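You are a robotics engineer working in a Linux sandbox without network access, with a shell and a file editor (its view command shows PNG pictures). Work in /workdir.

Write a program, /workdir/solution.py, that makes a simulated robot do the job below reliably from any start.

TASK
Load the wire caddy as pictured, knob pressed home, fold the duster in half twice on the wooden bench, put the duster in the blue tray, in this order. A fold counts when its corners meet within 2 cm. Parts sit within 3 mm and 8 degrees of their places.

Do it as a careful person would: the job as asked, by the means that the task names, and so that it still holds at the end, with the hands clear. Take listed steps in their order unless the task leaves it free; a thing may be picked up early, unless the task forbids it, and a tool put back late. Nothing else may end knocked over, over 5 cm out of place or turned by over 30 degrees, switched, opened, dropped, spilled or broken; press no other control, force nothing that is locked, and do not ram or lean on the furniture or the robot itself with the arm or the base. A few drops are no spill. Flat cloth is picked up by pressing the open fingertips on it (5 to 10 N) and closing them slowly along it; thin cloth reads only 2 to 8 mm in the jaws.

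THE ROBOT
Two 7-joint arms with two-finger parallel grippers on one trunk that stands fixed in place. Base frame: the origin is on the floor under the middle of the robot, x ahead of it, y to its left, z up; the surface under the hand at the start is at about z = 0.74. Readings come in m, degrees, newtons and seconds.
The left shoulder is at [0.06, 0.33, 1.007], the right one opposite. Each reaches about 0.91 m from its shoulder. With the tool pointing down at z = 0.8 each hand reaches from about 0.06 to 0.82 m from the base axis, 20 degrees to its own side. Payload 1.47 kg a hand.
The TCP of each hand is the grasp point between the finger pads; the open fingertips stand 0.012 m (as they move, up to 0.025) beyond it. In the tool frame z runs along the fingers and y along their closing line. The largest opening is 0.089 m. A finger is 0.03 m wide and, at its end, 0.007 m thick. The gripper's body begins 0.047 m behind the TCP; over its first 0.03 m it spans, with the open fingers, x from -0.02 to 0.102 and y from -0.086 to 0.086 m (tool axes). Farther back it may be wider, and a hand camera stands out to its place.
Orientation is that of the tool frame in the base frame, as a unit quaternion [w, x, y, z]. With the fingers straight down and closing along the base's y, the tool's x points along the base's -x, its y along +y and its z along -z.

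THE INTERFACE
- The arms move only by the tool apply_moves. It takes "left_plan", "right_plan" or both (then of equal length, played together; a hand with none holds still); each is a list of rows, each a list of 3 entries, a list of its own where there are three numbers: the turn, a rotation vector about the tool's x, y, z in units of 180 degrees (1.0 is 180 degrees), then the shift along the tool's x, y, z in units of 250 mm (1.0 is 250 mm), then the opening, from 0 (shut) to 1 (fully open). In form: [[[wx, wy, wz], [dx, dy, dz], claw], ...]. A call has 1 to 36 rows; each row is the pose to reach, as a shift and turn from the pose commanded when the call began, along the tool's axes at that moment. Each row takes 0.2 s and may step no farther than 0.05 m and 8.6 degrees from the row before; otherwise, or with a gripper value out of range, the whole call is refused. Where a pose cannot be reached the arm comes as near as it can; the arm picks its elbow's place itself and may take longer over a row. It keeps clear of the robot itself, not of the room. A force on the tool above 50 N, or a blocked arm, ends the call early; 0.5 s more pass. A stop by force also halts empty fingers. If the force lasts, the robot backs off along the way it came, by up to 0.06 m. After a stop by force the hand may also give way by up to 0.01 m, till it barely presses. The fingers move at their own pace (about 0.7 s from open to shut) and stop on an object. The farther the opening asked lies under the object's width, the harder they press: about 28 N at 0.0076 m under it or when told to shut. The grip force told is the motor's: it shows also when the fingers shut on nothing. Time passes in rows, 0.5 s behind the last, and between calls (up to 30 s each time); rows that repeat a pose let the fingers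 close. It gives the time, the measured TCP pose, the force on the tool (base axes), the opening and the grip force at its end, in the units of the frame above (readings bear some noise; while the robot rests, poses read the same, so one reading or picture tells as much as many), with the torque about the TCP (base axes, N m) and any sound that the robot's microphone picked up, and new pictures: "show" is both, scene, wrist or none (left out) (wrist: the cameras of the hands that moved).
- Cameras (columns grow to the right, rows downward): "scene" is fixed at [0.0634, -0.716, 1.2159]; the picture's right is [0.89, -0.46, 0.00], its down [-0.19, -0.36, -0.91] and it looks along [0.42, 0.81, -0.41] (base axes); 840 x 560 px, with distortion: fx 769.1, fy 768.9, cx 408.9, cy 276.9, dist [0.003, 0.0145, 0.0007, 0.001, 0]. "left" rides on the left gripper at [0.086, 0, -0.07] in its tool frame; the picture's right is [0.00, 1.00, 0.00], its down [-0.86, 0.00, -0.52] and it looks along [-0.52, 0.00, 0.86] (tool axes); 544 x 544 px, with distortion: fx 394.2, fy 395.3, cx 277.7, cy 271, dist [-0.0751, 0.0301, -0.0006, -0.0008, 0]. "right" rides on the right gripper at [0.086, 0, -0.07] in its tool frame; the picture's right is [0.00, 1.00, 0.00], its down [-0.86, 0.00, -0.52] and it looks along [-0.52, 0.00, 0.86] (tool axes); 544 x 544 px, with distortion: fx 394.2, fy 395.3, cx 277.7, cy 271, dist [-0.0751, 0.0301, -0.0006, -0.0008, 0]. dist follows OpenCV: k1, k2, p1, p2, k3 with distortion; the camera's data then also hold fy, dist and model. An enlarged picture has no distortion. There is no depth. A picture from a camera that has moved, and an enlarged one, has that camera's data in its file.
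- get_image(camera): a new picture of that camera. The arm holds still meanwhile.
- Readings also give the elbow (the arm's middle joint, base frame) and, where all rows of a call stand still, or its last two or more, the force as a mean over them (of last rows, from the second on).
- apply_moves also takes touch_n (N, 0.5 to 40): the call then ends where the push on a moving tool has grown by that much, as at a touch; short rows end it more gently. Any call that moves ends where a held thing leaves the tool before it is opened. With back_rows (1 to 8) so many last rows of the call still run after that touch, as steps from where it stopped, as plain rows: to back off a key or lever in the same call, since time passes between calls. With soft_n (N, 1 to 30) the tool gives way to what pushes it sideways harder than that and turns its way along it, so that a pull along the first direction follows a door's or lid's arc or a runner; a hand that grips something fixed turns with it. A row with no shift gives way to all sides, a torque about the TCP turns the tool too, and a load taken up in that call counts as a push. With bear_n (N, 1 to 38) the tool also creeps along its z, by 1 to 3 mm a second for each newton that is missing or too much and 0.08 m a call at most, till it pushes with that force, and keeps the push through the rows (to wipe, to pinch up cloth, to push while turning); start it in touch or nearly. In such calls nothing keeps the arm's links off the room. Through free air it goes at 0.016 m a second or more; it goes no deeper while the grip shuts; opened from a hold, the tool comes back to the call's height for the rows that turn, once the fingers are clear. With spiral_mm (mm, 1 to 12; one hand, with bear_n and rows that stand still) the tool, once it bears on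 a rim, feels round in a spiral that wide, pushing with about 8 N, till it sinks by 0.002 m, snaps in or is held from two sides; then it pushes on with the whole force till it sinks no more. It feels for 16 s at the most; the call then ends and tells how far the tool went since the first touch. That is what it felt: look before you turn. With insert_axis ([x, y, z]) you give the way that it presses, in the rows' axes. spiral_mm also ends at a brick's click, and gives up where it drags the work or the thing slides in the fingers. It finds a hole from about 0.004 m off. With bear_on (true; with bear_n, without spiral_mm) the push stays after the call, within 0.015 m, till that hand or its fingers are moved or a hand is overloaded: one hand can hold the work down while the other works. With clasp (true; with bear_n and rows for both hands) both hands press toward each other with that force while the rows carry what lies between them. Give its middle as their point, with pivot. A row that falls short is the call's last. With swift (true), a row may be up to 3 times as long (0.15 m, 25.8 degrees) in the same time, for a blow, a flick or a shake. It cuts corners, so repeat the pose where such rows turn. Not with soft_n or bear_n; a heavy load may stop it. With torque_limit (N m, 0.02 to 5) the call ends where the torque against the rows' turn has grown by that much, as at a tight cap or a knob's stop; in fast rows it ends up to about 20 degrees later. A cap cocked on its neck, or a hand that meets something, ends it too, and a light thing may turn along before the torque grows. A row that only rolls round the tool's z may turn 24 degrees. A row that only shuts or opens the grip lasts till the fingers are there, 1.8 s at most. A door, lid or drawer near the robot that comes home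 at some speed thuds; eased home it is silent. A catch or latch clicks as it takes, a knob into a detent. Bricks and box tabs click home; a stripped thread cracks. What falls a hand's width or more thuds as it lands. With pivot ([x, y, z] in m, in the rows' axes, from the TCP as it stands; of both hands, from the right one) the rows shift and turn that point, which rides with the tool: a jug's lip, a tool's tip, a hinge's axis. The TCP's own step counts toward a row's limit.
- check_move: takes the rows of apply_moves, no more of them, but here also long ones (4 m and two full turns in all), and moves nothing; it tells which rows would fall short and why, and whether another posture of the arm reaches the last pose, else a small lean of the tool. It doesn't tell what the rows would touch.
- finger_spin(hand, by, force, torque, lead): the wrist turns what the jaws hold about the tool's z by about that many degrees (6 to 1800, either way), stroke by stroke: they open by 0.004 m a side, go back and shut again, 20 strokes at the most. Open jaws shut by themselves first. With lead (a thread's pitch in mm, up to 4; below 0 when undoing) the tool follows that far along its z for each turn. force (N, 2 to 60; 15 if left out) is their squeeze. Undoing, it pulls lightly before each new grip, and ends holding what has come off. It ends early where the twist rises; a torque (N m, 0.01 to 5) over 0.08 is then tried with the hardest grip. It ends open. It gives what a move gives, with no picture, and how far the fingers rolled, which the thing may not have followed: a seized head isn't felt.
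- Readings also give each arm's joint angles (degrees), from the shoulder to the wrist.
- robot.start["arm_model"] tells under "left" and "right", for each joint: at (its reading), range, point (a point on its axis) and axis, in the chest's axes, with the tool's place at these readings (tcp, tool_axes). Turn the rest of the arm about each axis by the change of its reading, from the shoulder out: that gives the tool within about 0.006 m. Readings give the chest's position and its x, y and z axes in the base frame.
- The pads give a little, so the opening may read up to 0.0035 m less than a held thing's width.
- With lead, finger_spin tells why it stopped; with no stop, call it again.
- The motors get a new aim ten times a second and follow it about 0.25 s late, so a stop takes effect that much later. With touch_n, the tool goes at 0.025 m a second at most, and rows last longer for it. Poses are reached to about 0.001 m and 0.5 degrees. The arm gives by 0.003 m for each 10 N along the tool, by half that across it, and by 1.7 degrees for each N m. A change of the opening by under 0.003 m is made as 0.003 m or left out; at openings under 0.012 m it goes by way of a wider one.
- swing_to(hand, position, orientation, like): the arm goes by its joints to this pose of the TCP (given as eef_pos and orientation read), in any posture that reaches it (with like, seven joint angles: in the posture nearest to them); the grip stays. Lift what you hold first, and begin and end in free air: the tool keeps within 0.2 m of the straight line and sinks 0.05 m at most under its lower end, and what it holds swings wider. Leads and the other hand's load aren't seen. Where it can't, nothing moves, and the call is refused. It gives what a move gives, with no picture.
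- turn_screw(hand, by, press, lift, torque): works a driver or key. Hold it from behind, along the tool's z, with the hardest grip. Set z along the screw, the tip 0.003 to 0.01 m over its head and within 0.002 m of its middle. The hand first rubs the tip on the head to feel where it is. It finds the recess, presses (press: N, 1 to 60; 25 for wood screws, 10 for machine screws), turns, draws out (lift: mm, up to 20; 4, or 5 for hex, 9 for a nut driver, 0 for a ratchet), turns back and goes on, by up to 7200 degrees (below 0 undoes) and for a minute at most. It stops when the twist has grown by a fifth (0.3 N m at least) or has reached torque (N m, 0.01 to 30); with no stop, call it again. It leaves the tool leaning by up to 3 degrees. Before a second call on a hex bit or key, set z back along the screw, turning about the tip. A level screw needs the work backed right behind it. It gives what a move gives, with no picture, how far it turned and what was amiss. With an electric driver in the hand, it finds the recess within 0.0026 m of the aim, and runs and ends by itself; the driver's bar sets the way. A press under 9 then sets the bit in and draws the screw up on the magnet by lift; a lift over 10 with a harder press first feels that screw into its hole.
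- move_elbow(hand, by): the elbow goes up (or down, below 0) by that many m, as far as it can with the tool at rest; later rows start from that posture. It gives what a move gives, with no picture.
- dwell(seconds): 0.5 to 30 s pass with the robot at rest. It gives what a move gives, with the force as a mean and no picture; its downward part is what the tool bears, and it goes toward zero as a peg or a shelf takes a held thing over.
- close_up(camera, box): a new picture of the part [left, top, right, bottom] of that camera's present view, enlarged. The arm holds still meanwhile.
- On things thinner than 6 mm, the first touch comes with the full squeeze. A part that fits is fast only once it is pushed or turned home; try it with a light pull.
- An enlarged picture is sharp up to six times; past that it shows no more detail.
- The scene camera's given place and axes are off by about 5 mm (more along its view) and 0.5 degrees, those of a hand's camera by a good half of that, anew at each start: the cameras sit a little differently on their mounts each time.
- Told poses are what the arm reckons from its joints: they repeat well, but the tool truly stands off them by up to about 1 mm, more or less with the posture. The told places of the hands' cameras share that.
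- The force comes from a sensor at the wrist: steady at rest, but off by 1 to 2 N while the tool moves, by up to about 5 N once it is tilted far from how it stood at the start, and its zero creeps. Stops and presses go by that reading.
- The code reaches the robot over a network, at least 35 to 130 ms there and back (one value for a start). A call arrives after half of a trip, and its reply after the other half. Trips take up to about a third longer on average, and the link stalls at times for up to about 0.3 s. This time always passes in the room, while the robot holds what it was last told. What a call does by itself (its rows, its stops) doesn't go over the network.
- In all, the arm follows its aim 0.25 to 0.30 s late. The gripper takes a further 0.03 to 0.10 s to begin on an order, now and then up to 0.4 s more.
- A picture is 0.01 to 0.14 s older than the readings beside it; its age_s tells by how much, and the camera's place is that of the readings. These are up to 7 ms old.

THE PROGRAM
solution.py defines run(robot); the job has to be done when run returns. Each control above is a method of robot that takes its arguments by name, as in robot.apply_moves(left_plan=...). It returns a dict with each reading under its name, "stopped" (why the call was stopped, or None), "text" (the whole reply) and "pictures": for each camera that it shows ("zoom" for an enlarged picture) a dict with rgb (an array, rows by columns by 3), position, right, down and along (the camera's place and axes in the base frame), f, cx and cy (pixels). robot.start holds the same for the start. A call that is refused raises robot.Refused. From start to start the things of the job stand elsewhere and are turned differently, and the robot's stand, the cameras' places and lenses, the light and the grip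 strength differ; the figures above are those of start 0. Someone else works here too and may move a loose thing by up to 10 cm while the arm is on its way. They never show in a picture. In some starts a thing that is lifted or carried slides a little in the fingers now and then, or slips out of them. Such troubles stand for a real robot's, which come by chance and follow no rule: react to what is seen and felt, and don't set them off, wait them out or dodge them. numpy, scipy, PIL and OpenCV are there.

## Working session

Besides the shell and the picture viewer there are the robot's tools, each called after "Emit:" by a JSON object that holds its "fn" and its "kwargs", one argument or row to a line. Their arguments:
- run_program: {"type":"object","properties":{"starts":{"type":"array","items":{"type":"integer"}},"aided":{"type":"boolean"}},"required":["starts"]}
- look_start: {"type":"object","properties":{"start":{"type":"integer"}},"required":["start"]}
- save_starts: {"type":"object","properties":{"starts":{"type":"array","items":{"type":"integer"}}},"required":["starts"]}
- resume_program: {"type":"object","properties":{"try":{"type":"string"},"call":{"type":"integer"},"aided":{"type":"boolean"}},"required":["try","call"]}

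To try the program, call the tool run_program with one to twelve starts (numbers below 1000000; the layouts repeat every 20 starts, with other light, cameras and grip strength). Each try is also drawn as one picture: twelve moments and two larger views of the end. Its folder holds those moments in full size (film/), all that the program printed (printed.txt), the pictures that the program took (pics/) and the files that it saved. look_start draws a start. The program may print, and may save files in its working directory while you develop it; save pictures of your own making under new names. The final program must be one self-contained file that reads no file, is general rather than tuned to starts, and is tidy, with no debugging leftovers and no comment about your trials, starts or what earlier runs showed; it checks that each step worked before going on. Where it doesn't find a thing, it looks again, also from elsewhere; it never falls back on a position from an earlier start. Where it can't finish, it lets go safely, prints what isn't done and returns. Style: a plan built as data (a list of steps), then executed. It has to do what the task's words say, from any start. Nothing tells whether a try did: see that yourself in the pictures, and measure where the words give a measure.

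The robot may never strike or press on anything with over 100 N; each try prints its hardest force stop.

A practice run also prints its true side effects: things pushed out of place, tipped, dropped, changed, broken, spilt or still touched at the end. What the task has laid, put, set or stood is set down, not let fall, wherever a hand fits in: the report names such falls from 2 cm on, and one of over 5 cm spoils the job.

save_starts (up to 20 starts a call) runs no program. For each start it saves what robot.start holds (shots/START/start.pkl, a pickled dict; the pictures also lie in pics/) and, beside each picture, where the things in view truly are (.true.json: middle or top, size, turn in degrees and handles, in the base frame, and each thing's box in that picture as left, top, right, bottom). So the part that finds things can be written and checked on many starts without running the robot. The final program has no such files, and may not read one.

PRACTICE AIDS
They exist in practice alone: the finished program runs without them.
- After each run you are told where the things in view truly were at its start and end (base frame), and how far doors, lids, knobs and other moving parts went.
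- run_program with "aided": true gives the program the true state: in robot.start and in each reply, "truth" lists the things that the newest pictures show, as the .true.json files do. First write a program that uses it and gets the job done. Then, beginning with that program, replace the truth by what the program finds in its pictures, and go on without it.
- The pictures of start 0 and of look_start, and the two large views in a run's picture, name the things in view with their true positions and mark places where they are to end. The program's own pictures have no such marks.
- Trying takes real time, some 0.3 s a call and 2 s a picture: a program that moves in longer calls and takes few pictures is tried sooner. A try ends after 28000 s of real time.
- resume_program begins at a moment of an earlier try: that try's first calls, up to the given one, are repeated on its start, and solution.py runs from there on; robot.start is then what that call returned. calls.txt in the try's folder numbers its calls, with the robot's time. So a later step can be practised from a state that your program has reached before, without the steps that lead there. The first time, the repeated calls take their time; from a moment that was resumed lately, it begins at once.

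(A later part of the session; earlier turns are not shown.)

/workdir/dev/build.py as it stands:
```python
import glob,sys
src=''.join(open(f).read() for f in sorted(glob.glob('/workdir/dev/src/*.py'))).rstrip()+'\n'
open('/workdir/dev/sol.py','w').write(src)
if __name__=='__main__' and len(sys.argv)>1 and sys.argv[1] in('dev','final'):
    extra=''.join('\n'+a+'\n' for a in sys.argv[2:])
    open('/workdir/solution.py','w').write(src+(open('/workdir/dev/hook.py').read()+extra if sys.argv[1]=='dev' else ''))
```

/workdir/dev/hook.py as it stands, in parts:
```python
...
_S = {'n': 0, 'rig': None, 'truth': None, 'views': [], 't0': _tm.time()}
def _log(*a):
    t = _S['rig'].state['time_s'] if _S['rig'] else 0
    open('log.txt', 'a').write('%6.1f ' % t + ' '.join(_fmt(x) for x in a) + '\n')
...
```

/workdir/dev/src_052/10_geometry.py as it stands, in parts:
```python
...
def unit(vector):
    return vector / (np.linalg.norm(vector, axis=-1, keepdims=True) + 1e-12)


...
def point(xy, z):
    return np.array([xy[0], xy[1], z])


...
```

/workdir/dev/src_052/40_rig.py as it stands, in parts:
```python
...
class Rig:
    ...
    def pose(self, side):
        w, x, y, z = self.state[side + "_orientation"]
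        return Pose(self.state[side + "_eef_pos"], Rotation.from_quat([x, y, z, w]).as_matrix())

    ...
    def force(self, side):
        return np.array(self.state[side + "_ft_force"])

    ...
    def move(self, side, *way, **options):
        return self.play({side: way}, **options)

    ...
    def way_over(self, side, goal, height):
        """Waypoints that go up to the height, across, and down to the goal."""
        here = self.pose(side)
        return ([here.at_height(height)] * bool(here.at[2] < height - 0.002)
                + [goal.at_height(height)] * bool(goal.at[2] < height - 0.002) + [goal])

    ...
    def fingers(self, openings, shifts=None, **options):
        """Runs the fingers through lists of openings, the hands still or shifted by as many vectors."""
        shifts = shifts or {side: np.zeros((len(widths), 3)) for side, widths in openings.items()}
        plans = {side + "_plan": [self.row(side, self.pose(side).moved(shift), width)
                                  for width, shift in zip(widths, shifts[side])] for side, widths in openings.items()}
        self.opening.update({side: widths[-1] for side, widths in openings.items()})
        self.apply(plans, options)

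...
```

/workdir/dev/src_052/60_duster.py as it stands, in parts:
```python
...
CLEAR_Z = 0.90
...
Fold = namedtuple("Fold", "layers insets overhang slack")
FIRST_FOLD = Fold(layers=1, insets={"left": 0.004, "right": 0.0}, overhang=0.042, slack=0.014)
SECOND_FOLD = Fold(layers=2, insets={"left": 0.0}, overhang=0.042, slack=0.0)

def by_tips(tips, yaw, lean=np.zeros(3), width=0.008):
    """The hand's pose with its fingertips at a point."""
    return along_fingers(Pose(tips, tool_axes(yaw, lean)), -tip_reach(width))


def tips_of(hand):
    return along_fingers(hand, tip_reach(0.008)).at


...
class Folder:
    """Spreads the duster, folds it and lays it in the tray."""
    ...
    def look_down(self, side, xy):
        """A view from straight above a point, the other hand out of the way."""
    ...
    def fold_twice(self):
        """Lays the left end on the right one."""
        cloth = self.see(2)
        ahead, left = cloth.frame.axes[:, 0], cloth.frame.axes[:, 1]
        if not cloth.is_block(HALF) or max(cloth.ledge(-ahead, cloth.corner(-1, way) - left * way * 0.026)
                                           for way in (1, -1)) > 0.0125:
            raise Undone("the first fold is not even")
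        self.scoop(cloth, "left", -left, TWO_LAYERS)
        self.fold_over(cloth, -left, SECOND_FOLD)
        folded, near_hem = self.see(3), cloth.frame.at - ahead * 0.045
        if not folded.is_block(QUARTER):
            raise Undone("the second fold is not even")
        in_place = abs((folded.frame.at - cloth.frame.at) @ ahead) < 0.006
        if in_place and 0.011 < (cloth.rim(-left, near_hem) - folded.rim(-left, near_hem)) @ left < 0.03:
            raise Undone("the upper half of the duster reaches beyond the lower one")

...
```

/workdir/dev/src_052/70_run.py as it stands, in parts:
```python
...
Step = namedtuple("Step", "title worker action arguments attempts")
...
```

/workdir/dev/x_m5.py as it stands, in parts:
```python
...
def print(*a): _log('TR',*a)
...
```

```bash
cd /workdir && cat dev/src/40_rig.py; cat runs/051_start416/printed.txt | cut -c1-220 | tail -40
```

```text
# ---------------------------------------------------------------- the arms

ROW_STEP, ROW_TURN, CALL_ROWS = 0.045, 8.0, 36
SHOULDER_Z, ARM_LENGTH = 1.007, 0.648
SHOULDER_RANGE, FOREARM_RANGE = (-80, 45), 100
PARKED = {"left": Pose([0.33, 0.47, 1.02], tool_axes(-150)), "right": Pose([0.33, -0.47, 1.02], tool_axes(-190))}


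def bearing(side, at):
    """The heading from the shoulder to a point."""
    return heading(at[:2] - SHOULDERS[side])


def wrist_roll(side, pose):
    """About how far the wrist is rolled from the middle of its range."""
    return wrap(yaw_and_lean(pose.axes)[0] - bearing(side, pose.at) + 180)


def wrist_yaw(side, pose):
    """The pose's yaw, counted so that the wrist's stop does not lie between any two yaws."""
    return bearing(side, pose.at) - 180 + wrist_roll(side, pose)


def usual_posture(side, pose):
    """Joint angles near those that reach the pose with the elbow up."""
    mirror = 1 if side == "left" else -1
    return [float(angle) for angle in (-mirror * bearing(side, pose.at), -20, 0, 118, 0, 82,
                                       mirror * wrist_roll(side, pose))]


def along_fingers(pose, distance):
    return pose.moved(pose.axes[:, 2] * distance)


def wrist_span(side, pose):
    """From the shoulder to the wrist's middle, which stands off the tool's axis toward the shoulder."""
    shoulder = along_fingers(pose, -0.247).into(point(SHOULDERS[side], SHOULDER_Z))
    return np.hypot(shoulder[2], length(shoulder[:2]) - 0.076)


def strain(side, pose):
    """How far the wrist would lie too near to the shoulder or too far from it."""
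    span = wrist_span(side, pose)
    return max(0.0, 0.135 - span, span - (ARM_LENGTH - 0.010))


def in_reach(side, pose):
    """The pose, drawn level toward the shoulder as far as the arm's length demands."""
    excess = max(0.0, wrist_span(side, pose) - (ARM_LENGTH - 0.005))
    return pose.moved(1.05 * excess * unit(point(SHOULDERS[side] - pose.at[:2], 0)))


def between(side, start, end, share):
    leans = [yaw_and_lean(pose.axes)[1] for pose in (start, end)]
    yaws = [wrist_yaw(side, pose) for pose in (start, end)]
    return Pose(start.at + share * (end.at - start.at),
                tool_axes(yaws[0] + share * (yaws[1] - yaws[0]), leans[0] + share * (leans[1] - leans[0])))


def rows_needed(side, start, end, step):
    swept = np.hypot(wrist_yaw(side, end) - wrist_yaw(side, start),
                     length(yaw_and_lean(end.axes)[1] - yaw_and_lean(start.axes)[1]))
    count = max(1, int(np.ceil(max(length(end.at - start.at) / step, swept / ROW_TURN))))
    while True:
        axes = [between(side, start, end, k / count).axes for k in range(count + 1)]
        if all(length(turn_vector(a.T @ b)) < ROW_TURN + 0.3 for a, b in zip(axes, axes[1:])):
            return count
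        count += 1


def camera_over(target, distance, yaw, slant=0.0):
    """The tool pose from which the hand's camera looks at the target, slanted from the vertical."""
    axes = turn(Z * yaw) @ turn(Y * (31.2 - slant)) @ DOWN
    return Pose(np.array(target) - axes @ (CAMERA_AXES[:, 2] * distance + CAMERA_AT), axes)


class Rig:
    """The two arms and their cameras, commanded by poses in the base frame."""

    def __init__(self, robot):
        self.robot, self.state = robot, robot.start
        self.opening = {side: FULL_WIDTH for side in SHOULDERS}
        self.mounts, self.gains = {}, {}
        self.sounds = ""

    def pose(self, side):
        w, x, y, z = self.state[side + "_orientation"]
        return Pose(self.state[side + "_eef_pos"], Rotation.from_quat([x, y, z, w]).as_matrix())

    def width(self, side):
        return self.state[side + "_gripper_width"]

    def force(self, side):
        return np.array(self.state[side + "_ft_force"])

    def row(self, side, pose, opening):
        shift = self.pose(side).inverse() * pose
        return [(turn_vector(shift.axes) / 180).tolist(), (shift.at / 0.25).tolist(),
                float(np.clip(opening / FULL_WIDTH, 0, 1))]

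    def apply(self, plans, options):
        self.state = self.robot.apply_moves(**plans, **options)
        self.sounds += str(self.state.get("heard", ""))

    def rows_through(self, ways, step):
        """Each hand's poses row by row, and for each row the number of the waypoint it leads to."""
        tracks, leads = {side: [self.pose(side)] for side in ways}, []
        for index, goals in enumerate(zip(*([in_reach(side, goal) for goal in way] for side, way in ways.items()))):
            count = max(rows_needed(side, tracks[side][-1], goal, step) for side, goal in zip(ways, goals))
            for side, goal in zip(ways, goals):
                start = tracks[side][-1]
                tracks[side] += [between(side, start, goal, k / count) for k in range(1, count + 1)]
            leads += [index] * count
        return {side: track[1:] for side, track in tracks.items()}, leads

    def play(self, ways, step=ROW_STEP, **options):
        """Moves the hands together through their waypoints. True if nothing stopped them."""
        for _ in range(6):
            tracks, leads = self.rows_through(ways, step)
            plans = {side + "_plan": [self.row(side, pose, self.opening[side]) for pose in track[:CALL_ROWS]]
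                     for side, track in tracks.items()}
            self.apply(plans, options)
            if self.state["stopped"] or len(leads) <= CALL_ROWS:
                break
            ways = {side: way[leads[CALL_ROWS]:] for side, way in ways.items()}
        return not self.state["stopped"]

    def move(self, side, *way, **options):
        return self.play({side: way}, **options)

    def is_at(self, side, goal, within=0.004):
        pose = self.pose(side)
        return length(pose.at - goal.at) < within and length(turn_vector(pose.axes.T @ goal.axes)) < within * 750

    def way_over(self, side, goal, height):
        """Waypoints that go up to the height, across, and down to the goal."""
        here = self.pose(side)
        return ([here.at_height(height)] * bool(here.at[2] < height - 0.002)
                + [goal.at_height(height)] * bool(goal.at[2] < height - 0.002) + [goal])

    def rise(self, side, height):
        """Lifts a hand that is still low; where its arm would meet the trunk, it goes upright and outward first."""
        for _ in range(2):
            here = self.pose(side)
            if here.at[2] < height - 0.02:
                self.move(side, here.at_height(height))
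            here = self.pose(side)
            if here.at[2] < height - 0.02:
                self.move(side, Pose(here.at + [0.02, 0, 0.04], tool_axes(yaw_and_lean(here.axes)[0])))

    def travel(self, side, goal, height, within=0.004):
        if length(in_reach(side, goal).at - goal.at) > within:
            raise Setback(f"{np.round(goal.at, 2)} is too far for the {side} hand")
        if not self.move(side, *self.way_over(side, goal, height)):
            raise Setback(f"the {side} hand was stopped on its way ({self.state['stopped']})")
        if not self.is_at(side, goal, within):
            self.move(side, goal)
            if not self.is_at(side, goal, within):
                raise Setback(f"the {side} hand does not reach {np.round(goal.at, 2)}")

    def reaches(self, side, *way):
        track = self.rows_through({side: way}, 0.2)[0][side]
        rows = [self.row(side, pose, self.opening[side]) for pose in track[::-1][::1 + len(track) // CALL_ROWS][::-1]]
        return "fall short" not in self.robot.check_move(**{side + "_plan": rows})["text"]

    def swing(self, side, goal):
        """Brings the arm to the goal in its usual posture."""
        x, y, z, w = Rotation.from_matrix(goal.axes).as_quat().tolist()
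        try:
            self.state = self.robot.swing_to(hand=side, position=goal.at.tolist(), orientation=[w, x, y, z],
                                             like=usual_posture(side, goal))
        except self.robot.Refused:
            self.move(side, goal)

    def unwind(self, side, free):
        """If the shoulder or the forearm has wound up, restores the arm's usual posture at a pose in free air."""
        shoulder, forearm = self.state[side + "_joint angles"][0:5:4]
        if not SHOULDER_RANGE[0] < shoulder < SHOULDER_RANGE[1] or abs(forearm) > FOREARM_RANGE:
            self.move(side, free)
            self.swing(side, free)

    def fingers(self, openings, shifts=None, **options):
        """Runs the fingers through lists of openings, the hands still or shifted by as many vectors."""
        shifts = shifts or {side: np.zeros((len(widths), 3)) for side, widths in openings.items()}
        plans = {side + "_plan": [self.row(side, self.pose(side).moved(shift), width)
                                  for width, shift in zip(widths, shifts[side])] for side, widths in openings.items()}
        self.opening.update({side: widths[-1] for side, widths in openings.items()})
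        self.apply(plans, options)

    def picture(self, side):
        """A new picture; it is taken again while the camera's exposure still burns out the colours."""
        for _ in range(3):
            picture = self.robot.get_image(camera=side)["pictures"][side]
            if ((picture["rgb"].max(2) > 252) & (picture["rgb"].min(2) < 170)).mean() < 0.07:
                break
        return picture

    def calibrate(self, side):
        """Learns the camera's mount and colour cast; the hand is open and looks at the bench."""
        picture = self.picture(side)
        self.mounts[side] = find_mount([picture, self.robot.start["pictures"][side]])
        self.gains[side] = white_balance(picture["rgb"])

    def look(self, side, holding=False, board=None):
        picture = self.picture(side)
        told = np.array([picture["right"], picture["down"], picture["along"]]).T
        tool = Pose(self.pose(side).at, Rotation.from_matrix(told @ CAMERA_AXES.T).as_matrix())
        return View(picture, tool, self.mounts[side], None if holding else self.width(side), self.gains[side], board)


The caddy is loaded, and the duster lies folded in the tray.
```

```bash
cd /workdir && for r in runs/046_* runs/045_* ; do echo $r; grep -E "=== STEP duster|TRUE" $r/log.txt | awk '/STEP duster in the tray/{f=1} f&&/TRUE/{print}' | cut -c1-150 | sed -n '1p;$p'; done; sed -n '/duster folded twice/,$p' runs/051_start416/log.txt | cut -c1-200 | head -70
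```

```text
runs/046_start334
runs/046_start335
runs/046_start337
runs/046_start341
runs/046_start342
runs/046_start346
runs/045_start334
runs/045_start335
runs/045_start337
runs/045_start340
runs/045_start341
runs/045_start346
 314.9 === STEP duster folded twice real 642
 319.3    mv l <329.3 471.0 1018.6 y-150 l0.1,-0.1> F[0.1, 0.0, -0.1] w88.8 J-8,-36,-14,139,-8,75  
 320.9    mv r <344.4 -344.8 1095.5 y-180 l-0.2,-21.7> F[0.0, -0.1, 0.0] w88.8 J15,-58,-10,145,-12,71  
 320.9   V7 right TRUE [[286, 84, 747], [293, -182, 747], [284, -177, 754], [287, 73, 753]] 0.5 0.763
 320.9 find_tray [0.4005, -0.345] -> (412.5 -381.0 744.0 h0.0 l0.0,0.0)
 323.1    mv r <329.8 -470.7 1019.5 y170 l0.3,0.3> F[0.1, -0.1, 0.1] w88.8 J9,-39,-27,138,-17,79  
 326.3    mv l <362.5 -49.6 1099.3 y180 l-0.3,-21.3> F[-0.2, -0.3, -0.4] w88.8 J4,-14,48,109,-6,66  
 326.3      OFF left <362.8 -50.0 1096.2 y-180 l0.0,-21.2> [4.4 -14 48.7 109.9 -6.9 66.4 55.5] 
 326.3   V8 left TRUE [[286, 84, 747], [293, -182, 747], [284, -177, 754], [287, 73, 753]] 0.5 0.763
 326.3 see 2 -> Cloth (352.1 -47.0 0.0 h0.0 l0.0,0.0) size [141. 272.] sides [134. 137. 271. 267.] area 0.0360 cr 0.000
 326.3 is_block Cloth (352.1 -47.0 0.0 h0.0 l0.0,0.0) size [141. 272.] sides [134. 137. 271. 267.] area 0.0360 cr 0.000 [0.138 0.27] -> True
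 329.5    mv l <338.7 72.1 827.5 y180 l-7.0,0.2> F[0.8, -0.5, 0.1] w48.9 J10,-6,31,149,16,31  
 329.5   V9 left TRUE [[286, 84, 747], [293, -182, 747], [284, -177, 754], [287, 73, 753]] 0.5 0.763
 329.5 shows_in V9 -> True
 330.7    mv l <340.2 71.9 791.5 y180 l-7.2,0.0> F[0.2, -0.1, -0.3] w48.9 J9,1,31,151,12,23  
 332.3    mv l <340.4 71.7 766.8 y-180 l-7.3,-0.1> F[0.5, 0.1, 1.4] w48.9 J10,6,29,151,6,17 {'touch_n': 12} 
 332.3 come_down -> None
 333.5    fg l <340.7 71.5 766.5 y-180 l-7.1,-0.0> F[-1.2, 0.8, 6.7] w49.1 J10,7,29,151,6,17 {'bear_n': 7} 
 337.6    fg l <340.2 63.0 766.9 y180 l-27.9,0.0> F[-0.2, 5.6, 10.6] w9.9 J-21,13,62,152,69,10  
 337.6 scoop -> None
 340.6    mv l <339.7 -118.4 839.8 y-180 l9.4,0.1> F[0.1, 0.1, 0.2] w8.8 J21,33,45,102,-30,65  
 340.6   V10 left TRUE [[291, -94, 828], [292, -180, 747], [283, -174, 754], [291, -121, 844]] 0.25 0.844
 340.6 edge_shift [0.3402, -0.1824, 0.0] -0.0015
 343.3    mv l <340.1 -147.8 785.2 y180 l21.7,-0.3> F[0.5, -0.7, 0.7] w8.8 J37,51,38,80,-36,81  
 344.9    fg l <340.2 -147.5 785.2 y180 l21.8,-0.3> F[0.6, -0.6, -0.1] w35.6 J37,51,38,80,-36,81  
 347.1    mv l <340.1 -166.5 900.5 y180 l21.7,-0.3> F[0.3, -0.1, -0.4] w35.6 J41,46,38,67,-32,96  
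 347.1 fold_over -> None
 349.0    mv l <297.2 -47.4 1095.9 y180 l-0.0,-21.1> F[0.1, -0.7, 0.2] w88.8 J17,-20,41,115,-4,68  
 349.0   V11 left TRUE [[284, -168, 764], [292, -180, 745], [283, -174, 749], [287, -180, 758]] 0.24 0.773
 349.0 see 3 -> Cloth (351.2 -112.9 0.0 h0.7 l0.0,0.0) size [139. 139.] sides [137. 139. 132. 137.] area 0.0186 cr 0.000
 349.0 is_block Cloth (351.2 -112.9 0.0 h0.7 l0.0,0.0) size [139. 139.] sides [137. 139. 132. 137.] area 0.0186 cr 0.000 [0.135 0.137] -> True
 349.0 fold_twice -> None
 349.0 === STEP duster in the tray real 741
 349.0   V12 left TRUE [[284, -168, 764], [292, -180, 745], [283, -174, 749], [287, -180, 758]] 0.24 0.773
 349.0 see 3 -> Cloth (350.2 -113.8 0.0 h0.0 l0.0,0.0) size [140. 138.] sides [139. 138. 133. 137.] area 0.0187 cr 0.000
 349.0 is_block Cloth (350.2 -113.8 0.0 h0.0 l0.0,0.0) size [140. 138.] sides [139. 138. 133. 137.] area 0.0187 cr 0.000 [0.135 0.137] -> True
 353.6    mv l <330.4 469.8 1019.9 y-150 l-0.1,-0.0> F[0.2, 0.0, -0.1] w88.8 J1,-37,-22,138,-13,77  
 355.0    mv r <357.2 -380.7 1096.3 y-180 l0.0,-21.2> F[0.1, -0.2, -0.3] w88.8 J13,-55,-15,142,-14,70  
 355.0   V13 right TRUE [[284, -168, 764], [292, -180, 745], [283, -174, 749], [287, -180, 758]] 0.24 0.773
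 355.0 find_tray [0.4125, -0.381] -> (412.5 -381.0 744.0 h0.0 l0.0,0.0)
 358.8    mv r <342.7 -167.3 827.4 y-180 l10.6,0.4> F[0.3, 0.1, -0.3] w58.0 J33,-15,-8,160,14,31  
 358.8   V14 right TRUE [[284, -168, 764], [292, -180, 745], [283, -174, 749], [287, -180, 758]] 0.24 0.773
 358.8 shows_in V14 -> True
 360.0    mv r <342.0 -167.7 792.1 y180 l11.0,-0.1> F[0.2, 0.0, 0.0] w58.0 J37,-8,-9,161,21,22  
 361.6    mv r <343.1 -167.5 768.9 y-180 l10.4,-0.2> F[-0.3, -0.7, 2.4] w58.0 J39,-2,-10,161,28,18 {'touch_n': 12} 
 361.6 come_down -> None
 362.8    fg r <342.9 -167.0 766.8 y-180 l10.4,-0.2> F[-2.0, -1.1, 8.7] w58.8 J39,-1,-10,161,30,17 {'bear_n': 8} 
 368.4    fg r <342.8 -156.2 767.2 y-180 l36.0,-0.2> F[0.3, -1.8, 6.3] w12.5 J35,1,-16,158,79,35  
 368.4 scoop -> None
 370.4    mv r <342.4 -115.7 905.2 y-180 l35.9,0.2> F[0.2, 0.3, -0.6] w11.6 J30,-25,-8,158,47,41  
 373.1    mv r <403.8 -335.8 913.6 y-180 l36.0,0.2> F[0.3, -0.1, -0.6] w11.6 J13,-13,-33,141,29,65  
 373.1   V15 right TRUE [[346, -333, 921], [374, -350, 879], [346, -347, 907], [350, -347, 922]] 0.13 0.925
 373.1 find_tray [0.4125, -0.381, 0.744] -> (415.5 -384.0 744.0 h2.0 l0.0,0.0)
 377.8    mv r <404.7 -428.3 777.9 y180 l36.4,-0.4> F[0.3, 0.3, 0.6] w11.6 J7,19,-40,134,48,64  
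 378.9    fg r <404.8 -420.6 783.3 y180 l36.4,-0.5> F[0.0, 0.0, -0.1] w30.0 J8,17,-40,135,47,63  
 380.6    fg r <404.8 -420.6 783.2 y180 l36.4,-0.5> F[0.1, 0.0, -0.2] w29.5 J8,17,-40,135,47,63  
 382.8    mv r <404.4 -450.5 900.1 y180 l36.3,-0.5> F[0.5, 0.0, -0.3] w29.5 J8,1,-44,129,30,75  
 382.8 put_in_tray -> None
 382.8 === STEP duster seen folded in the tray, hands clear real 875
 384.6    mv r <357.2 -380.8 1096.6 y-180 l-0.1,-21.3> F[0.1, -0.1, -0.3] w88.8 J-2,-53,-6,143,-2,68  
 384.6   V16 right TRUE [[343, -429, 767], [352, -442, 747], [345, -440, 752], [348, -444, 761]] 0.27 0.774
 384.6 find_tray [0.4125, -0.381] -> (412.5 -381.0 744.0 h0.0 l0.0,0.0)
 384.6 is_block Cloth (419.0 -380.0 0.0 h-0.6 l0.0,0.0) size [138. 139.] sides [136. 138. 131. 138.] area 0.0182 cr 0.000 [0.135 0.137] -> True
 386.5    mv r <329.7 -470.4 1019.6 y170 l0.0,0.2> F[0.2, -0.3, -0.2] w88.8 J-8,-35,-14,138,-8,76  
 386.5 check_tray -> None
 386.5 === END real 882
```

```bash
cd /workdir && tail -25 runs/051_start416/solution.py | cut -c1-250
```

```text
    side = list(sides)[0]
    if PEEK and self.rig.pose(side).at[2] > 0.95: self.rig.look(side)
    _ho(self, sides, least)
Folder.holding = _h
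PEEK = 0

_gr=get_ready
def get_ready(rig):
    pics=rig.robot.start.setdefault('pictures',{})
    for side in SHOULDERS:
        if side not in pics: pics[side]=rig.robot.get_image(camera=side)['pictures'][side]
    _gr(rig)
def pretend(self, n):
    self.look_from_above((0.51,0.37),0.48)
    b=[t for t in _S['truth'] if t['name']=='wire caddy board'][0]['centre']
    self.jig=Jig(Pose([b[0]+0.1055,b[1],BOARD_Z],turn(Z*90)))
    for s in FULL[1:1+n]:
        name,post,h=s.arguments
        self.loaded[name]=np.array([post*POST_PITCH,0,CADDY_DECK+h+PARTS[name].height/2])
        self.places[name]=Pose(self.jig.caddy.out(self.loaded[name]),self.jig.caddy.axes)
    self.survey(); self.measure_caddy()
Loader.pretend=pretend
FULL=PLAN

PLAN=[Step('pretend','loader','pretend',(8,),1)]+PLAN[12:]
```

```bash
cd /workdir/dev && cat > x_pat.py <<'EOF'
SECOND_FOLD = Fold(layers=2, insets={"left": 0.0}, overhang=0.037, slack=0.0)
def pat(self):
    rig=self.rig
    def note(tag):
        self.look_down("right", self.tray.at[:2]); _log('PAT', tag)
        d=[t for t in _S['truth'] if t['name']=='duster'][0]
        print(tag, np.round(np.array(d['own_corners'])*1000,1).tolist(), d['top_z'], d['lies_open'])
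        return np.array(d['own_corners']), np.array(d['centre'])
    c,m=note('placed')
    def press(xy,force):
        rig.opening['right']=0
        h=by_tips(point(xy,0.80),-180)
        rig.move('right',*rig.way_over('right',h,CLEAR_Z))
        rig.move('right',by_tips(point(xy,0.75),-180),step=0.005,touch_n=3)
        rig.fingers({'right':[0]*8},bear_n=force)
        print('  tips z', np.round(tips_of(rig.pose('right'))[2]*1000,1), rig.force('right'))
        rig.move('right',h,step=0.01)
    k=c.mean(0)
    press(k+unit(m-k)*0.02,10); note('corner')
    press(m,10); note('middle')
    press(m+[-0.045,0.055,0],15); note('near loop')
    press(m+[0.05,0.055,0],15); note('far loop')
    press(m+[0.055,-0.045,0],15); note('far end')
    press(k+unit(m-k)*0.02,25); note('corner hard')
Folder.pat=pat
PLAN=[Step('pretend','loader','pretend',(8,),1)]+PLAN[12:14]+[Step('pat','folder','pat',(),1)]
EOF
python3 build.py dev "$(cat x_res.py)" "$(cat x_pat.py)"
```

```text
(no output)
```

Emit:
{"fn": "resume_program", "kwargs": {
  "try": "048_start416",
  "call": 168,
  "aided": true
}}

```text
start 416: the program ran to its end; ended at 455 s after 87 calls; force stops 0; side effects: none; picture: runs/053_start416/film.png
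truly, at the start (base frame, m): wire reel middle [0.413, 0.399, 0.763], turned 27.0 degrees; wire reel middle [0.408, 0.211, 0.763], turned -90.0 degrees; wire reel middle [0.296, 0.421, 0.763], turned 31.0 degrees; wire reel middle [0.408, 0.295, 0.763], turned -90.0 degrees; wire reel middle [0.299, 0.178, 0.763], turned 180.0 degrees; wire reel middle [0.304, 0.275, 0.763], turned 57.0 degrees; top bar middle [0.469, 0.317, 0.758], turned -90.0 degrees; knob middle [0.469, 0.187, 0.759], turned -90.0 degrees; duster middle [0.46, 0.001, 0.758], its own corners [[0.4, 0.015, 0.743], [0.442, -0.067, 0.743], [0.554, -0.081, 0.743], [0.481, 0.15, 0.746]], 44% lying open; wooden bench top [0.645, 0.015, 0.74], turned -90.0 degrees; blue tray top [0.405, -0.377, 0.744], turned -90.0 degrees; wire caddy leaflet middle [0.717, 0.007, 0.873], turned -91.0 degrees; wire caddy board middle [0.44, 0.295, 0.748], turned -90.0 degrees; red plug middle [0.519, 0.476, 0.746], turned -1.0 degrees; wire caddy middle [0.545, 0.295, 0.793], turned -90.0 degrees; red plug middle [0.561, 0.476, 0.746], turned -179.0 degrees
truly, at the end (base frame, m): wire reel middle [0.545, 0.361, 0.775], turned -3.0 degrees; wire reel middle [0.545, 0.295, 0.775], turned -26.0 degrees; wire reel middle [0.546, 0.229, 0.775], turned 30.0 degrees; wire reel middle [0.546, 0.36, 0.799], turned -90.0 degrees; wire reel middle [0.545, 0.295, 0.799], turned 180.0 degrees; wire reel middle [0.546, 0.23, 0.799], turned 56.0 degrees; top bar middle [0.546, 0.295, 0.818], turned -90.0 degrees; knob middle [0.546, 0.295, 0.834], turned -89.0 degrees; duster middle [0.415, -0.379, 0.756], its own corners [[0.344, -0.429, 0.766], [0.353, -0.442, 0.747], [0.348, -0.443, 0.752], [0.352, -0.447, 0.76]], 27%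 lying open; wooden bench top [0.645, 0.015, 0.74], turned -90.0 degrees; blue tray top [0.405, -0.377, 0.744], turned -90.0 degrees; red plug middle [0.519, 0.476, 0.746], turned -1.0 degrees; wire caddy board middle [0.44, 0.295, 0.748], turned -90.0 degrees; blue tray middle [0.405, -0.377, 0.752], turned -90.0 degrees; red plug middle [0.561, 0.476, 0.746], turned -179.0 degrees; red lead middle [0.54, 0.558, 0.743]
placed [[344.0, -431.0, 766.0], [353.0, -442.0, 747.0], [347.0, -443.0, 752.0], [350.0, -447.0, 761.0]] 0.775 0.27
  tips z 753.9 [-0.9  0.  10.6]
corner [[345.0, -431.0, 766.0], [354.0, -443.0, 747.0], [348.0, -443.0, 752.0], [352.0, -448.0, 760.0]] 0.775 0.27
  tips z 753.9 [-0.7  0.1  9.6]
middle [[344.0, -431.0, 766.0], [353.0, -443.0, 747.0], [347.0, -443.0, 752.0], [351.0, -448.0, 760.0]] 0.775 0.27
  tips z 753.4 [-1.  -0.1 13.9]
near loop [[343.0, -429.0, 766.0], [355.0, -443.0, 747.0], [349.0, -444.0, 752.0], [353.0, -448.0, 761.0]] 0.777 0.27
  tips z 752.9 [-1.3 -0.1 14.1]
far loop [[344.0, -430.0, 766.0], [356.0, -444.0, 747.0], [351.0, -445.0, 752.0], [355.0, -449.0, 761.0]] 0.777 0.27
  tips z 752.9 [-1.7  0.3 15.6]
far end [[346.0, -430.0, 766.0], [356.0, -443.0, 747.0], [350.0, -443.0, 752.0], [354.0, -448.0, 761.0]] 0.77 0.27
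  tips z 752.3 [-2.2 -0.2 23.8]
corner hard [[344.0, -429.0, 766.0], [353.0, -442.0, 747.0], [348.0, -443.0, 752.0], [352.0, -447.0, 760.0]] 0.771 0.27
The caddy is loaded, and the duster lies folded in the tray.
```

```bash
cd /workdir/dev && python3 - <<'EOF'
p='src/60_duster.py'
s=open(p).read()
s=s.replace('SECOND_FOLD = Fold(layers=2, insets={"left": 0.0}, overhang=0.042, slack=0.0)','SECOND_FOLD = Fold(layers=2, insets={"left": 0.0}, overhang=0.037, slack=0.0)')
s=s.replace('if in_place and 0.011 < (cloth.rim','if in_place and 0.015 < (cloth.rim')
open(p,'w').write(s)
EOF
python3 build.py final && diff solution_052.py ../solution.py; cat src/50_caddy.py
```

```text
1455c1455
< SECOND_FOLD = Fold(layers=2, insets={"left": 0.0}, overhang=0.042, slack=0.0)
---
> SECOND_FOLD = Fold(layers=2, insets={"left": 0.0}, overhang=0.037, slack=0.0)
1799c1799
<         if in_place and 0.011 < (cloth.rim(-left, near_hem) - folded.rim(-left, near_hem)) @ left < 0.03:
---
>         if in_place and 0.015 < (cloth.rim(-left, near_hem) - folded.rim(-left, near_hem)) @ left < 0.03:
# ---------------------------------------------------------------- loading the caddy

LOADER = "left"
TRAVEL_Z = 0.890
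FINGER_ROOM = 0.014
AMPLE_ROOM, TIGHT_ROOM = 0.006, 0.0025
HOVER = 0.055
PRESS_HOME = 34
STEEPEST = 65
ASKEW = 13
NEAR_SEAT = 0.009
UPRIGHT_REACH = 0.68
REEL_YAWS, KNOB_YAWS = {0: 0, 180: 0}, {0: 0, 180: 0.006, 90: 0.009, -90: 0.009}
FAR_TILTS = (8, 15, 22, 29, 36)
BENCH_LOOKOUTS = [(0.51, 0.37), (0.55, 0.15), (0.62, 0.37), (0.48, 0.45)]
PART_LOOKOUTS = [(-0.02, -0.17, -90), (-0.02, 0.17, -90), (0.08, 0.0, -180), (0.20, 0.12, -180), (0.0, -0.40, -180)]


def hand_boxes(width):
    """The fingers, the gripper's body and the wrist behind it, as boxes in the tool frame."""
    span = 0.042 + width / 2
    return finger_boxes(width) + [((-0.02, -span, -0.077), (0.102, span, -0.047)),
                                  ((-0.05, -0.075, -0.25), (0.115, 0.075, -0.077))]


class Loader:
    """Puts the parts on the caddy with one hand."""

    def __init__(self, rig):
        self.rig, self.jig = rig, None
        self.places, self.sightings = {}, {name: [] for name in PARTS}
        self.loaded, self.unsure = {}, False
        self.cloth, self.bumps = NOWHERE, NOWHERE

    # ---- looking

    def look(self):
        return self.rig.look(LOADER, board=self.jig and self.jig.board)

    def look_from_above(self, xy, distance=0.42, yaw=-90):
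        self.rig.opening[LOADER] = FULL_WIDTH
        self.rig.move(LOADER, *self.rig.way_over(LOADER, camera_over(point(xy, BOARD_Z), distance, yaw, 8), TRAVEL_Z))
        return self.look()

    def find_jig(self):
        for xy in BENCH_LOOKOUTS:
            view = self.look_from_above(xy, 0.48)
            caddy = find_caddy(view, xy)
            if caddy is not None:
                self.jig = Jig(caddy)
                self.survey()
                self.measure_caddy()
                return
        raise Setback("the caddy is not in sight")

    def post_axes(self):
        """The hand's axes at the posts: it closes across the caddy, its camera toward +y."""
        angle = heading(self.jig.caddy.axes[:, 0])
        return tool_axes(-90 + wrap(2 * (angle + 90)) / 2)

    def laden_shape(self, eye):
        """The edges of the caddy and of the parts that have been put on it."""
        return np.concatenate([caddy_shape(eye)] + [PARTS[name].shape(eye - at) + [at, 0 * at]
                                                    for name, at in self.loaded.items()])

    def measure_caddy(self):
        """Fits the caddy from close by, in the posture in which the hand will load it."""
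        self.rig.opening[LOADER] = FULL_WIDTH
        self.rig.travel(LOADER, Pose(self.jig.on_post(0, POST_TOPS[0] + 0.035), self.post_axes()), TRAVEL_Z)
        view, shape, caddy = self.rig.look(LOADER), self.laden_shape, self.jig.caddy
        for reach in (0.015, 0.004):
            seeds = [slide_onto_edges(view, shape, caddy * Pose(np.zeros(3), turn(Z * angle)), reach)[1]
                     .at_height(self.jig.caddy.at[2]) for angle in (-2, 0, 2)]
            caddy = max((fit_shape(view, shape, seed, [0.004, 0.004, 0.0015], LEVEL + [1.5]) for seed in seeds),
                        key=lambda pose: rate(view, shape, pose))
        if rate(view, shape, caddy) < (0.3 if self.loaded else 0.4):
            raise Setback("the caddy is not where it was seen")
        if not self.loaded or length((Jig(caddy).posts - self.jig.posts)[:, :2]).max() > 0.002:
            self.jig = Jig(caddy)
        self.unsure = False

    def seat(self, name, post, height):
        """Where the part's middle belongs; the caddy is measured anew if it may have been pushed."""
        if self.unsure:
            self.measure_caddy()
        return self.jig.on_post(post, CADDY_DECK + height + PARTS[name].height / 2)

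    def sight(self, name, view, middle, half):
        """The part's pose near a point, or None if the view does not show it there."""
        pose = PARTS[name].find(view, middle, half, self.jig, self.sightings[name][-2:])
        if pose is not None:
            self.sightings[name].append((view, pose))
        return pose

    def survey(self):
        """Looks over the board, and notes where the loose parts and the duster are."""
        middle = self.jig.board.at
        view = self.look_from_above(middle - X * 0.02)
        found = {name: self.sight(name, view, middle, 0.36) for name in PARTS if name not in self.loaded}
        self.places.update({name: pose for name, pose in found.items() if pose is not None})
        plan = Map(view, middle, 0.36, BENCH_Z + 0.012, 0.004)
        self.cloth = plan.points[cv2.morphologyEx(np.uint8(plan.of(painted(view, "duster")) > 0.5),
                                                  cv2.MORPH_OPEN, plan.disc(0.004)) > 0]
        if "yellow reel" in self.places:
            self.cloth = self.cloth[length(self.cloth - self.places["yellow reel"].at) > 0.036]

    def locate(self, name):
        """Where the part is, looking over the board and round it if that is not known. It is then struck off."""
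        if name not in self.places:
            self.survey()
        if name in self.places:
            return self.places.pop(name)
        for x, y, yaw in PART_LOOKOUTS:
            middle = self.jig.board.at + [x, y, 0]
            pose = self.sight(name, self.look_from_above(middle, yaw=yaw), middle, 0.33)
            if pose is not None:
                return pose
        raise Setback(f"the {name} is not in sight")

    # ---- choosing grips

    def fixtures(self):
        """Points on the rigid things that stand up from the bench, on the leaflet's space and on the side wall."""
        parts = [pose.out(PARTS[name].cloud) for name, pose in self.places.items()]
        return np.concatenate([self.jig.posts, self.jig.edge, self.jig.leaflet, self.jig.wall] + parts)

    def obstacles(self):
        return np.concatenate([self.fixtures(), self.cloth])

    def clearance(self, hand, width, obstacles):
        """The least room round the hand, or how far it would go into something."""
        boxes = hand_boxes(width)
        near = hand.into(obstacles[length(obstacles - hand.at) < 0.26])
        room = min(box_distance(near, low, high).min(initial=1) for low, high in boxes)
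        tip, gap = tip_reach(width - FINGER_ROOM), width / 2
        low_points = [[x, s * y, tip] for x in (-FINGER_HALF, 0, FINGER_HALF) for s in (1, -1)
                      for y in (gap - FINGER_ROOM / 2, gap + 0.009)]
        low_points = hand.out(np.concatenate([low_points] + [box_corners(*box) for box in boxes[4:]]))
        above = (low_points[:, 2] - self.jig.floor(low_points, 0.0015)).min()
        return room if above > 0.001 else min(room, above - 0.002)

    @staticmethod
    def low_grips(part, pose, stances):
        """Hand poses in these stances whose fingertips go just past the part's middle, each with a cost."""
        below = part.radius if pose.lying else part.height / 2
        for (axes, cost), share, offset in product(stances, (0.55, 0.3), np.arange(-0.011, 0.0101, 0.003)):
            yield (Pose(pose.at + axes @ [offset, 0, share * below - tip_reach(part.width)], axes),
                   cost + 0.3 * abs(offset - 0.004) - 0.6 * share * below + 0.004 * axes[2, 0])

    @staticmethod
    def deep_grips(name, pose):
        """Hand poses whose fingertips go nearly to the foot of a standing or leaning part, each with a cost."""
        part, lean = PARTS[name], lean_of(pose.axes[:, 2]) * (pose.tilt > 5)
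        yaws = heading(pose.axes[:, 0]) + np.array([0, 180]) if name == "top bar" else range(-90, -450, -15)
        stances = [(tool_axes(yaw, lean), 0) for yaw in yaws]
        if pose.tilt > 12:
            stances += [(tool_axes(heading(lean) + way + skew), 0.004 + 0.001 * (way < 0))
                        for way in (90, -90) for skew in (0, 8, -8)]
        for (axes, cost), lift, offset in product(stances, (0.0035, 0.006, 0.009), (0, 0.0035, -0.0035, 0.007, -0.007)):
            hand = Pose(pose.at + axes @ [offset, 0, part.height / 2 - lift - tip_reach(part.width)], axes)
            yield hand, cost + 0.4 * abs(offset) + 0.6 * lift + abs(wrist_yaw(LOADER, hand) + 90) * 1e-5

    def grips(self, name, pose):
        """Hand poses that could take the part, each with a cost. Far out, the fingers may point outward."""
        part, outward = PARTS[name], point(pose.at[:2] - SHOULDERS[LOADER], 0)
        facing = heading(-pose.axes[:, 2]) if pose.lying else -90
        yaws = [(facing + skew, cost) for skew, cost in (KNOB_YAWS if name == "knob" else REEL_YAWS).items()]
        if pose.tilt > 50:
            yield from self.low_grips(part, pose, [(turn(Z * yaw) @ turn(Y * slant) @ DOWN, cost)
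                                                   for yaw, cost in yaws for slant in (-15, 0)])
        else:
            yield from self.deep_grips(name, pose)
        if length(outward) > UPRIGHT_REACH and name != "top bar":
            yaws = yaws if pose.lying else [(heading(-outward) + skew, 0.006) for skew in (0, 25, -25)]
            yield from self.low_grips(part, pose, [(tool_axes(yaw, pointing(unit(outward), tilt)), cost + tilt * 1e-4)
                                                   for yaw, cost in yaws for tilt in FAR_TILTS])

    def best_grip(self, name, pose):
        """The grip with the best balance of room and cost; it shuns places where a finger has met something unseen."""
        obstacles, width = self.obstacles(), PARTS[name].width + FINGER_ROOM
        grips = [(hand, cost + 0.05 * (abs(wrist_roll(LOADER, hand)) > 152)
                  + max(strain(LOADER, hand), strain(LOADER, along_fingers(hand, -HOVER))))
                 for hand, cost in self.grips(name, pose)]
        best, best_merit = None, -np.inf
        for hand, cost in sorted(grips, key=lambda grip: grip[1]):
            if AMPLE_ROOM - cost > best_merit:
                room = min(self.clearance(hand, width, obstacles), max(self.clearance(hand, width, self.bumps), 0),
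                           self.clearance(along_fingers(hand, -HOVER), FULL_WIDTH, obstacles))
                merit = min(room, AMPLE_ROOM) + 3 * min(room - TIGHT_ROOM, 0) - cost
                if merit > best_merit:
                    best, best_merit = hand, merit
        if self.clearance(best, width, self.fixtures()) < -0.008 or strain(LOADER, best) > 0.015:
            raise Setback(f"the hand cannot get at the {name}")
        return in_reach(LOADER, best)

    # ---- taking and putting down

    def take(self, name):
        """Grips the part and lifts it. Gives its pose in the tool frame."""
        part, rig = PARTS[name], self.rig
        rig.opening[LOADER] = FULL_WIDTH
        pose = self.locate(name)
        grip = self.best_grip(name, pose)
        for _ in range(4):
            hover = along_fingers(grip, -HOVER)
            rig.travel(LOADER, hover, 0 if rig.is_at(LOADER, hover, 0.03) else TRAVEL_Z)
            pose = self.sight(name, self.look(), pose.at, 0.13)
            if pose is None:
                raise Setback(f"the {name} is no longer where it was")
            grip = self.best_grip(name, pose)
            if rig.is_at(LOADER, along_fingers(grip, -HOVER), 0.021):
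                break
        rig.opening[LOADER] = part.width + FINGER_ROOM
        rig.move(LOADER, along_fingers(grip, -0.8 * HOVER), along_fingers(grip, -part.height - 0.008), step=0.015)
        rig.move(LOADER, grip, step=0.005, touch_n=5)
        past_middle = tip_reach(part.width) - rig.pose(LOADER).into(pose.at)[2]
        if not rig.is_at(LOADER, grip, 0.005) or pose.lying and past_middle < 0.0015:
            tips = [[0, way * (rig.opening[LOADER] / 2 + 0.005), tip_reach(part.width)] for way in (1, -1)]
            self.bumps = np.concatenate([self.bumps, rig.pose(LOADER).out(tips)])
            raise Setback(f"the fingers met something beside the {name}")
        rig.fingers({LOADER: [part.width + 0.006, part.width, part.width - 0.006] + [part.width - 0.011] * 2})
        if not self.holds(name):
            raise Setback(f"the fingers did not close on the {name}")
        held, self.sightings[name], self.bumps = rig.pose(LOADER).inverse() * pose, [], NOWHERE
        rig.move(LOADER, rig.pose(LOADER).moved(Z * 0.015), rig.pose(LOADER).at_height(TRAVEL_Z), step=0.02)
        return Pose(held.at * [1, 0, 1], held.axes)

    def holds(self, name):
        return -0.0065 < self.rig.width(LOADER) - PARTS[name].width < 0.0025

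    def keep_hold(self, name):
        if not self.holds(name):
            raise Setback(f"the {name} slipped out of the fingers")

    def measure_hold(self, name, held):
        """Where the part now sits between the fingers."""
        part = PARTS[name]
        self.keep_hold(name)
        view = self.rig.look(LOADER, holding=True)
        shifts, seeds = np.arange(-0.012, 0.0121, 0.001), [view.tool * held]
        for roll in part.rolls:
            guesses = [view.tool * Pose(held.at + [x, 0, z], turn(Y * (roll + angle)) @ held.axes)
                       for angle in (0, -7, 7, -15, 15) for x in shifts for z in shifts[::2]]
            seeds += sorted(guesses, key=lambda guess: -rate(view, part.shape, guess))[:4]
        poses = [fit_shape(view, part.shape, seed, [0.003, 0.0006, 0.003], [1.5, 5, 1.5], view.tool.axes,
                           (8, 6, 4, 3, 3)) for seed in seeds]
        best = max(poses, key=lambda pose: rate(view, part.shape, pose))
        if not part.shows(view, best):
            raise Setback(f"the {name} does not show between the fingers")
        return view.tool.inverse() * best

    def hand_for(self, name, held, at, axes):
        """The hand pose, nearest to these axes, that brings the held part upright to a point."""
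        axes = turn(-lean_of(axes @ held.axes[:, 2])) @ axes
        if name == "top bar":
            skew = heading(axes @ held.axes[:, 0]) - heading(self.jig.caddy.axes[:, 0])
            axes = turn(Z * -wrap(2 * skew) / 2) @ axes
        return Pose(at - axes @ held.at, axes)

    def let_go(self, width):
        self.rig.fingers({LOADER: [min(FULL_WIDTH, width + extra) for extra in (-0.002, 0.002, 0.006, FINGER_ROOM)]})
        hand = self.rig.pose(LOADER)
        clear = along_fingers(hand, -0.03)
        self.rig.move(LOADER, clear, clear.at_least(TRAVEL_Z), step=0.025)

    def set_down(self, name, held):
        """Stands the held part on a free piece of the board; a knob held the wrong way round for that is laid there."""
        part, rig, obstacles = PARTS[name], self.rig, self.obstacles()
        slant = np.degrees(np.arctan2(held.axes[0, 2], -held.axes[2, 2]))
        if name == "knob" and held.lying and held.axes[0, 2] < 0.5:
            slant = 0
        slant = STEEPEST if abs(slant) > 50 else max(slant, -20)
        choices = []
        for spot in (self.jig.board.out([x, y, 0]) for x in np.arange(-0.09, 0.091, 0.03)
                     for y in np.arange(-0.01, 0.111, 0.03)):
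            for yaw in (-90, -270, -135, -225, -180) if abs(slant) > 10 else (-90,):
                axes = turn(Z * yaw) @ turn(Y * slant) @ DOWN
                points = held.out(part.cloud) @ axes.T
                hand = Pose(point(spot - axes @ held.at, BOARD_Z - points[:, 2].min()), axes)
                free = length(obstacles[:, None, :2] - (hand.at + points)[::5, :2]).min()
                room = self.clearance(hand.moved(Z * 0.006), part.width + FINGER_ROOM, obstacles)
                merit = min(free, 0.035) + 3 * min(room, 0.015) - 0.05 * length(spot - self.jig.board.at)
                choices.append((merit, hand))
        best = [hand for _, hand in sorted(choices, key=lambda choice: -choice[0])[:12]]
        hand = next((hand for hand in best if rig.reaches(LOADER, *rig.way_over(LOADER, hand, TRAVEL_Z))), best[0])
        rig.move(LOADER, *rig.way_over(LOADER, hand.moved(Z * 0.022), TRAVEL_Z))
        rig.move(LOADER, hand.moved(Z * -0.004), step=0.004, touch_n=3)
        if self.holds(name):
            self.places[name] = Pose(point(rig.pose(LOADER).out(held.at), BOARD_Z + part.height / 2))
        self.let_go(part.width)

    # ---- threading on

    def lower_onto(self, name, held, seat, post_top, may_feel):
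        """Slides the held part down its post. True if it has come to its seat, or for the knob onto the tip."""
        rig, part = self.rig, PARTS[name]
        goal = self.hand_for(name, held, seat, self.post_axes())
        rise = post_top + part.height / 2 - seat[2]
        rig.move(LOADER, goal.moved(Z * (rise + 0.006)), step=0.015)
        rig.sounds = ""
        for feel in (may_feel, False):
            self.keep_hold(name)
            rig.move(LOADER, rig.pose(LOADER).at_height(goal.at[2] - 0.002), step=0.005, touch_n=7)
            self.keep_hold(name)
            *astray, left = rig.pose(LOADER).at - goal.at
            if left < NEAR_SEAT and length(astray) < max(0.0055, (rise - left) / 3):
                return True
            if not feel or left < rise - 0.004:
                break
            self.unsure = True
            rig.fingers({LOADER: [rig.opening[LOADER]] * 2}, bear_n=9, spiral_mm=4)
        rig.move(LOADER, rig.pose(LOADER).at_height(goal.at[2] + rise + 0.015), step=0.01)
        return False

    def put_on(self, name, held, post, seat):
        """Carries the held part to its post and leaves it there. False if it had to be set down again."""
        part = PARTS[name]
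        post_top = self.jig.on_post(post, POST_TOPS[post])[2]
        over = point(seat, self.jig.on_post(0, POST_TOPS[0])[2] + 0.022 + part.height / 2)
        self.rig.travel(LOADER, self.hand_for(name, held, over, self.post_axes()), TRAVEL_Z)
        for may_feel in (False, True, True):
            held = self.measure_hold(name, held)
            if held.tilt < 180 - ASKEW:
                break
            if self.lower_onto(name, held, seat, post_top, may_feel):
                self.let_go(part.width)
                return True
        self.set_down(name, held)
        return False

    def rise_over(self, name, seat):
        """How high over its seat the hand's camera shows the part, which has to be on its post."""
        part = PARTS[name]
        self.rig.opening[LOADER] = FULL_WIDTH
        self.rig.travel(LOADER, Pose(point(seat, TRAVEL_Z), self.post_axes()), TRAVEL_Z)
        view = self.look()
        seeds = [Pose(seat + Z * rise, self.jig.caddy.axes) for rise in (0, 0.003, 0.006, 0.009)]
        poses = [fit_shape(view, part.shape, seed, [0.001, 0.001, 0.002], [2, 2, 1]) for seed in seeds]
        best = max(poses, key=lambda pose: rate(view, part.shape, pose))
        if not part.shows(view, best) or length((best.at - seat)[:2]) > 0.0035:
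            raise Setback(f"the {name} is not on its post")
        self.places[name] = best
        return best.at[2] - seat[2]

    def load(self, name, post, height):
        """Puts the part on a post, its underside at a height over the caddy's deck."""
        for _ in range(4):
            seat, held = self.seat(name, post, height), self.take(name)
            if held.tilt < 180 - ASKEW:
                self.set_down(name, held)
            elif self.put_on(name, held, post, seat):
                break
        seat = self.seat(name, post, height)
        if self.rise_over(name, seat) > (0.012 if name == "knob" else 0.0045):
            raise Setback(f"the {name} has not gone down to its seat")
        self.loaded[name] = self.jig.caddy.into(seat)

    def press_knob(self, post, height):
        """Presses the knob down onto the bar with the shut fingers, till it is heard to snap or seen to be home."""
        rig, seat = self.rig, self.seat("knob", post, height)
        home = Pose(seat + Z * (KNOB_HEIGHT / 2 + tip_reach(0)), self.post_axes())
        rig.opening[LOADER] = 0
        rig.travel(LOADER, home.moved(Z * 0.02), TRAVEL_Z + 0.01)
        for depth in (0.016, 0.020):
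            rig.move(LOADER, home.moved(Z * -depth), step=0.003, touch_n=PRESS_HOME)
            rig.move(LOADER, home.moved(Z * (0.02 + depth)), step=0.02)
            snapped = "snap" in rig.sounds or "click" in rig.sounds
            if snapped:
                break
        if self.rise_over("knob", seat) > (0.005 if snapped else 0.002):
            raise Setback("the knob is not home")

    def recover(self):
        """After a setback: puts down what the hand still holds and lifts the hand clear."""
        rig, self.unsure = self.rig, True
        if rig.width(LOADER) > rig.opening[LOADER] + 0.004:
            rig.move(LOADER, *rig.way_over(LOADER, Pose(point(self.jig.board.at, 0.83), self.post_axes()), TRAVEL_Z))
            rig.move(LOADER, rig.pose(LOADER).at_height(BOARD_Z + 0.024), step=0.005, touch_n=3)
        self.let_go(rig.width(LOADER))
        rig.unwind(LOADER, PARKED[LOADER])
```

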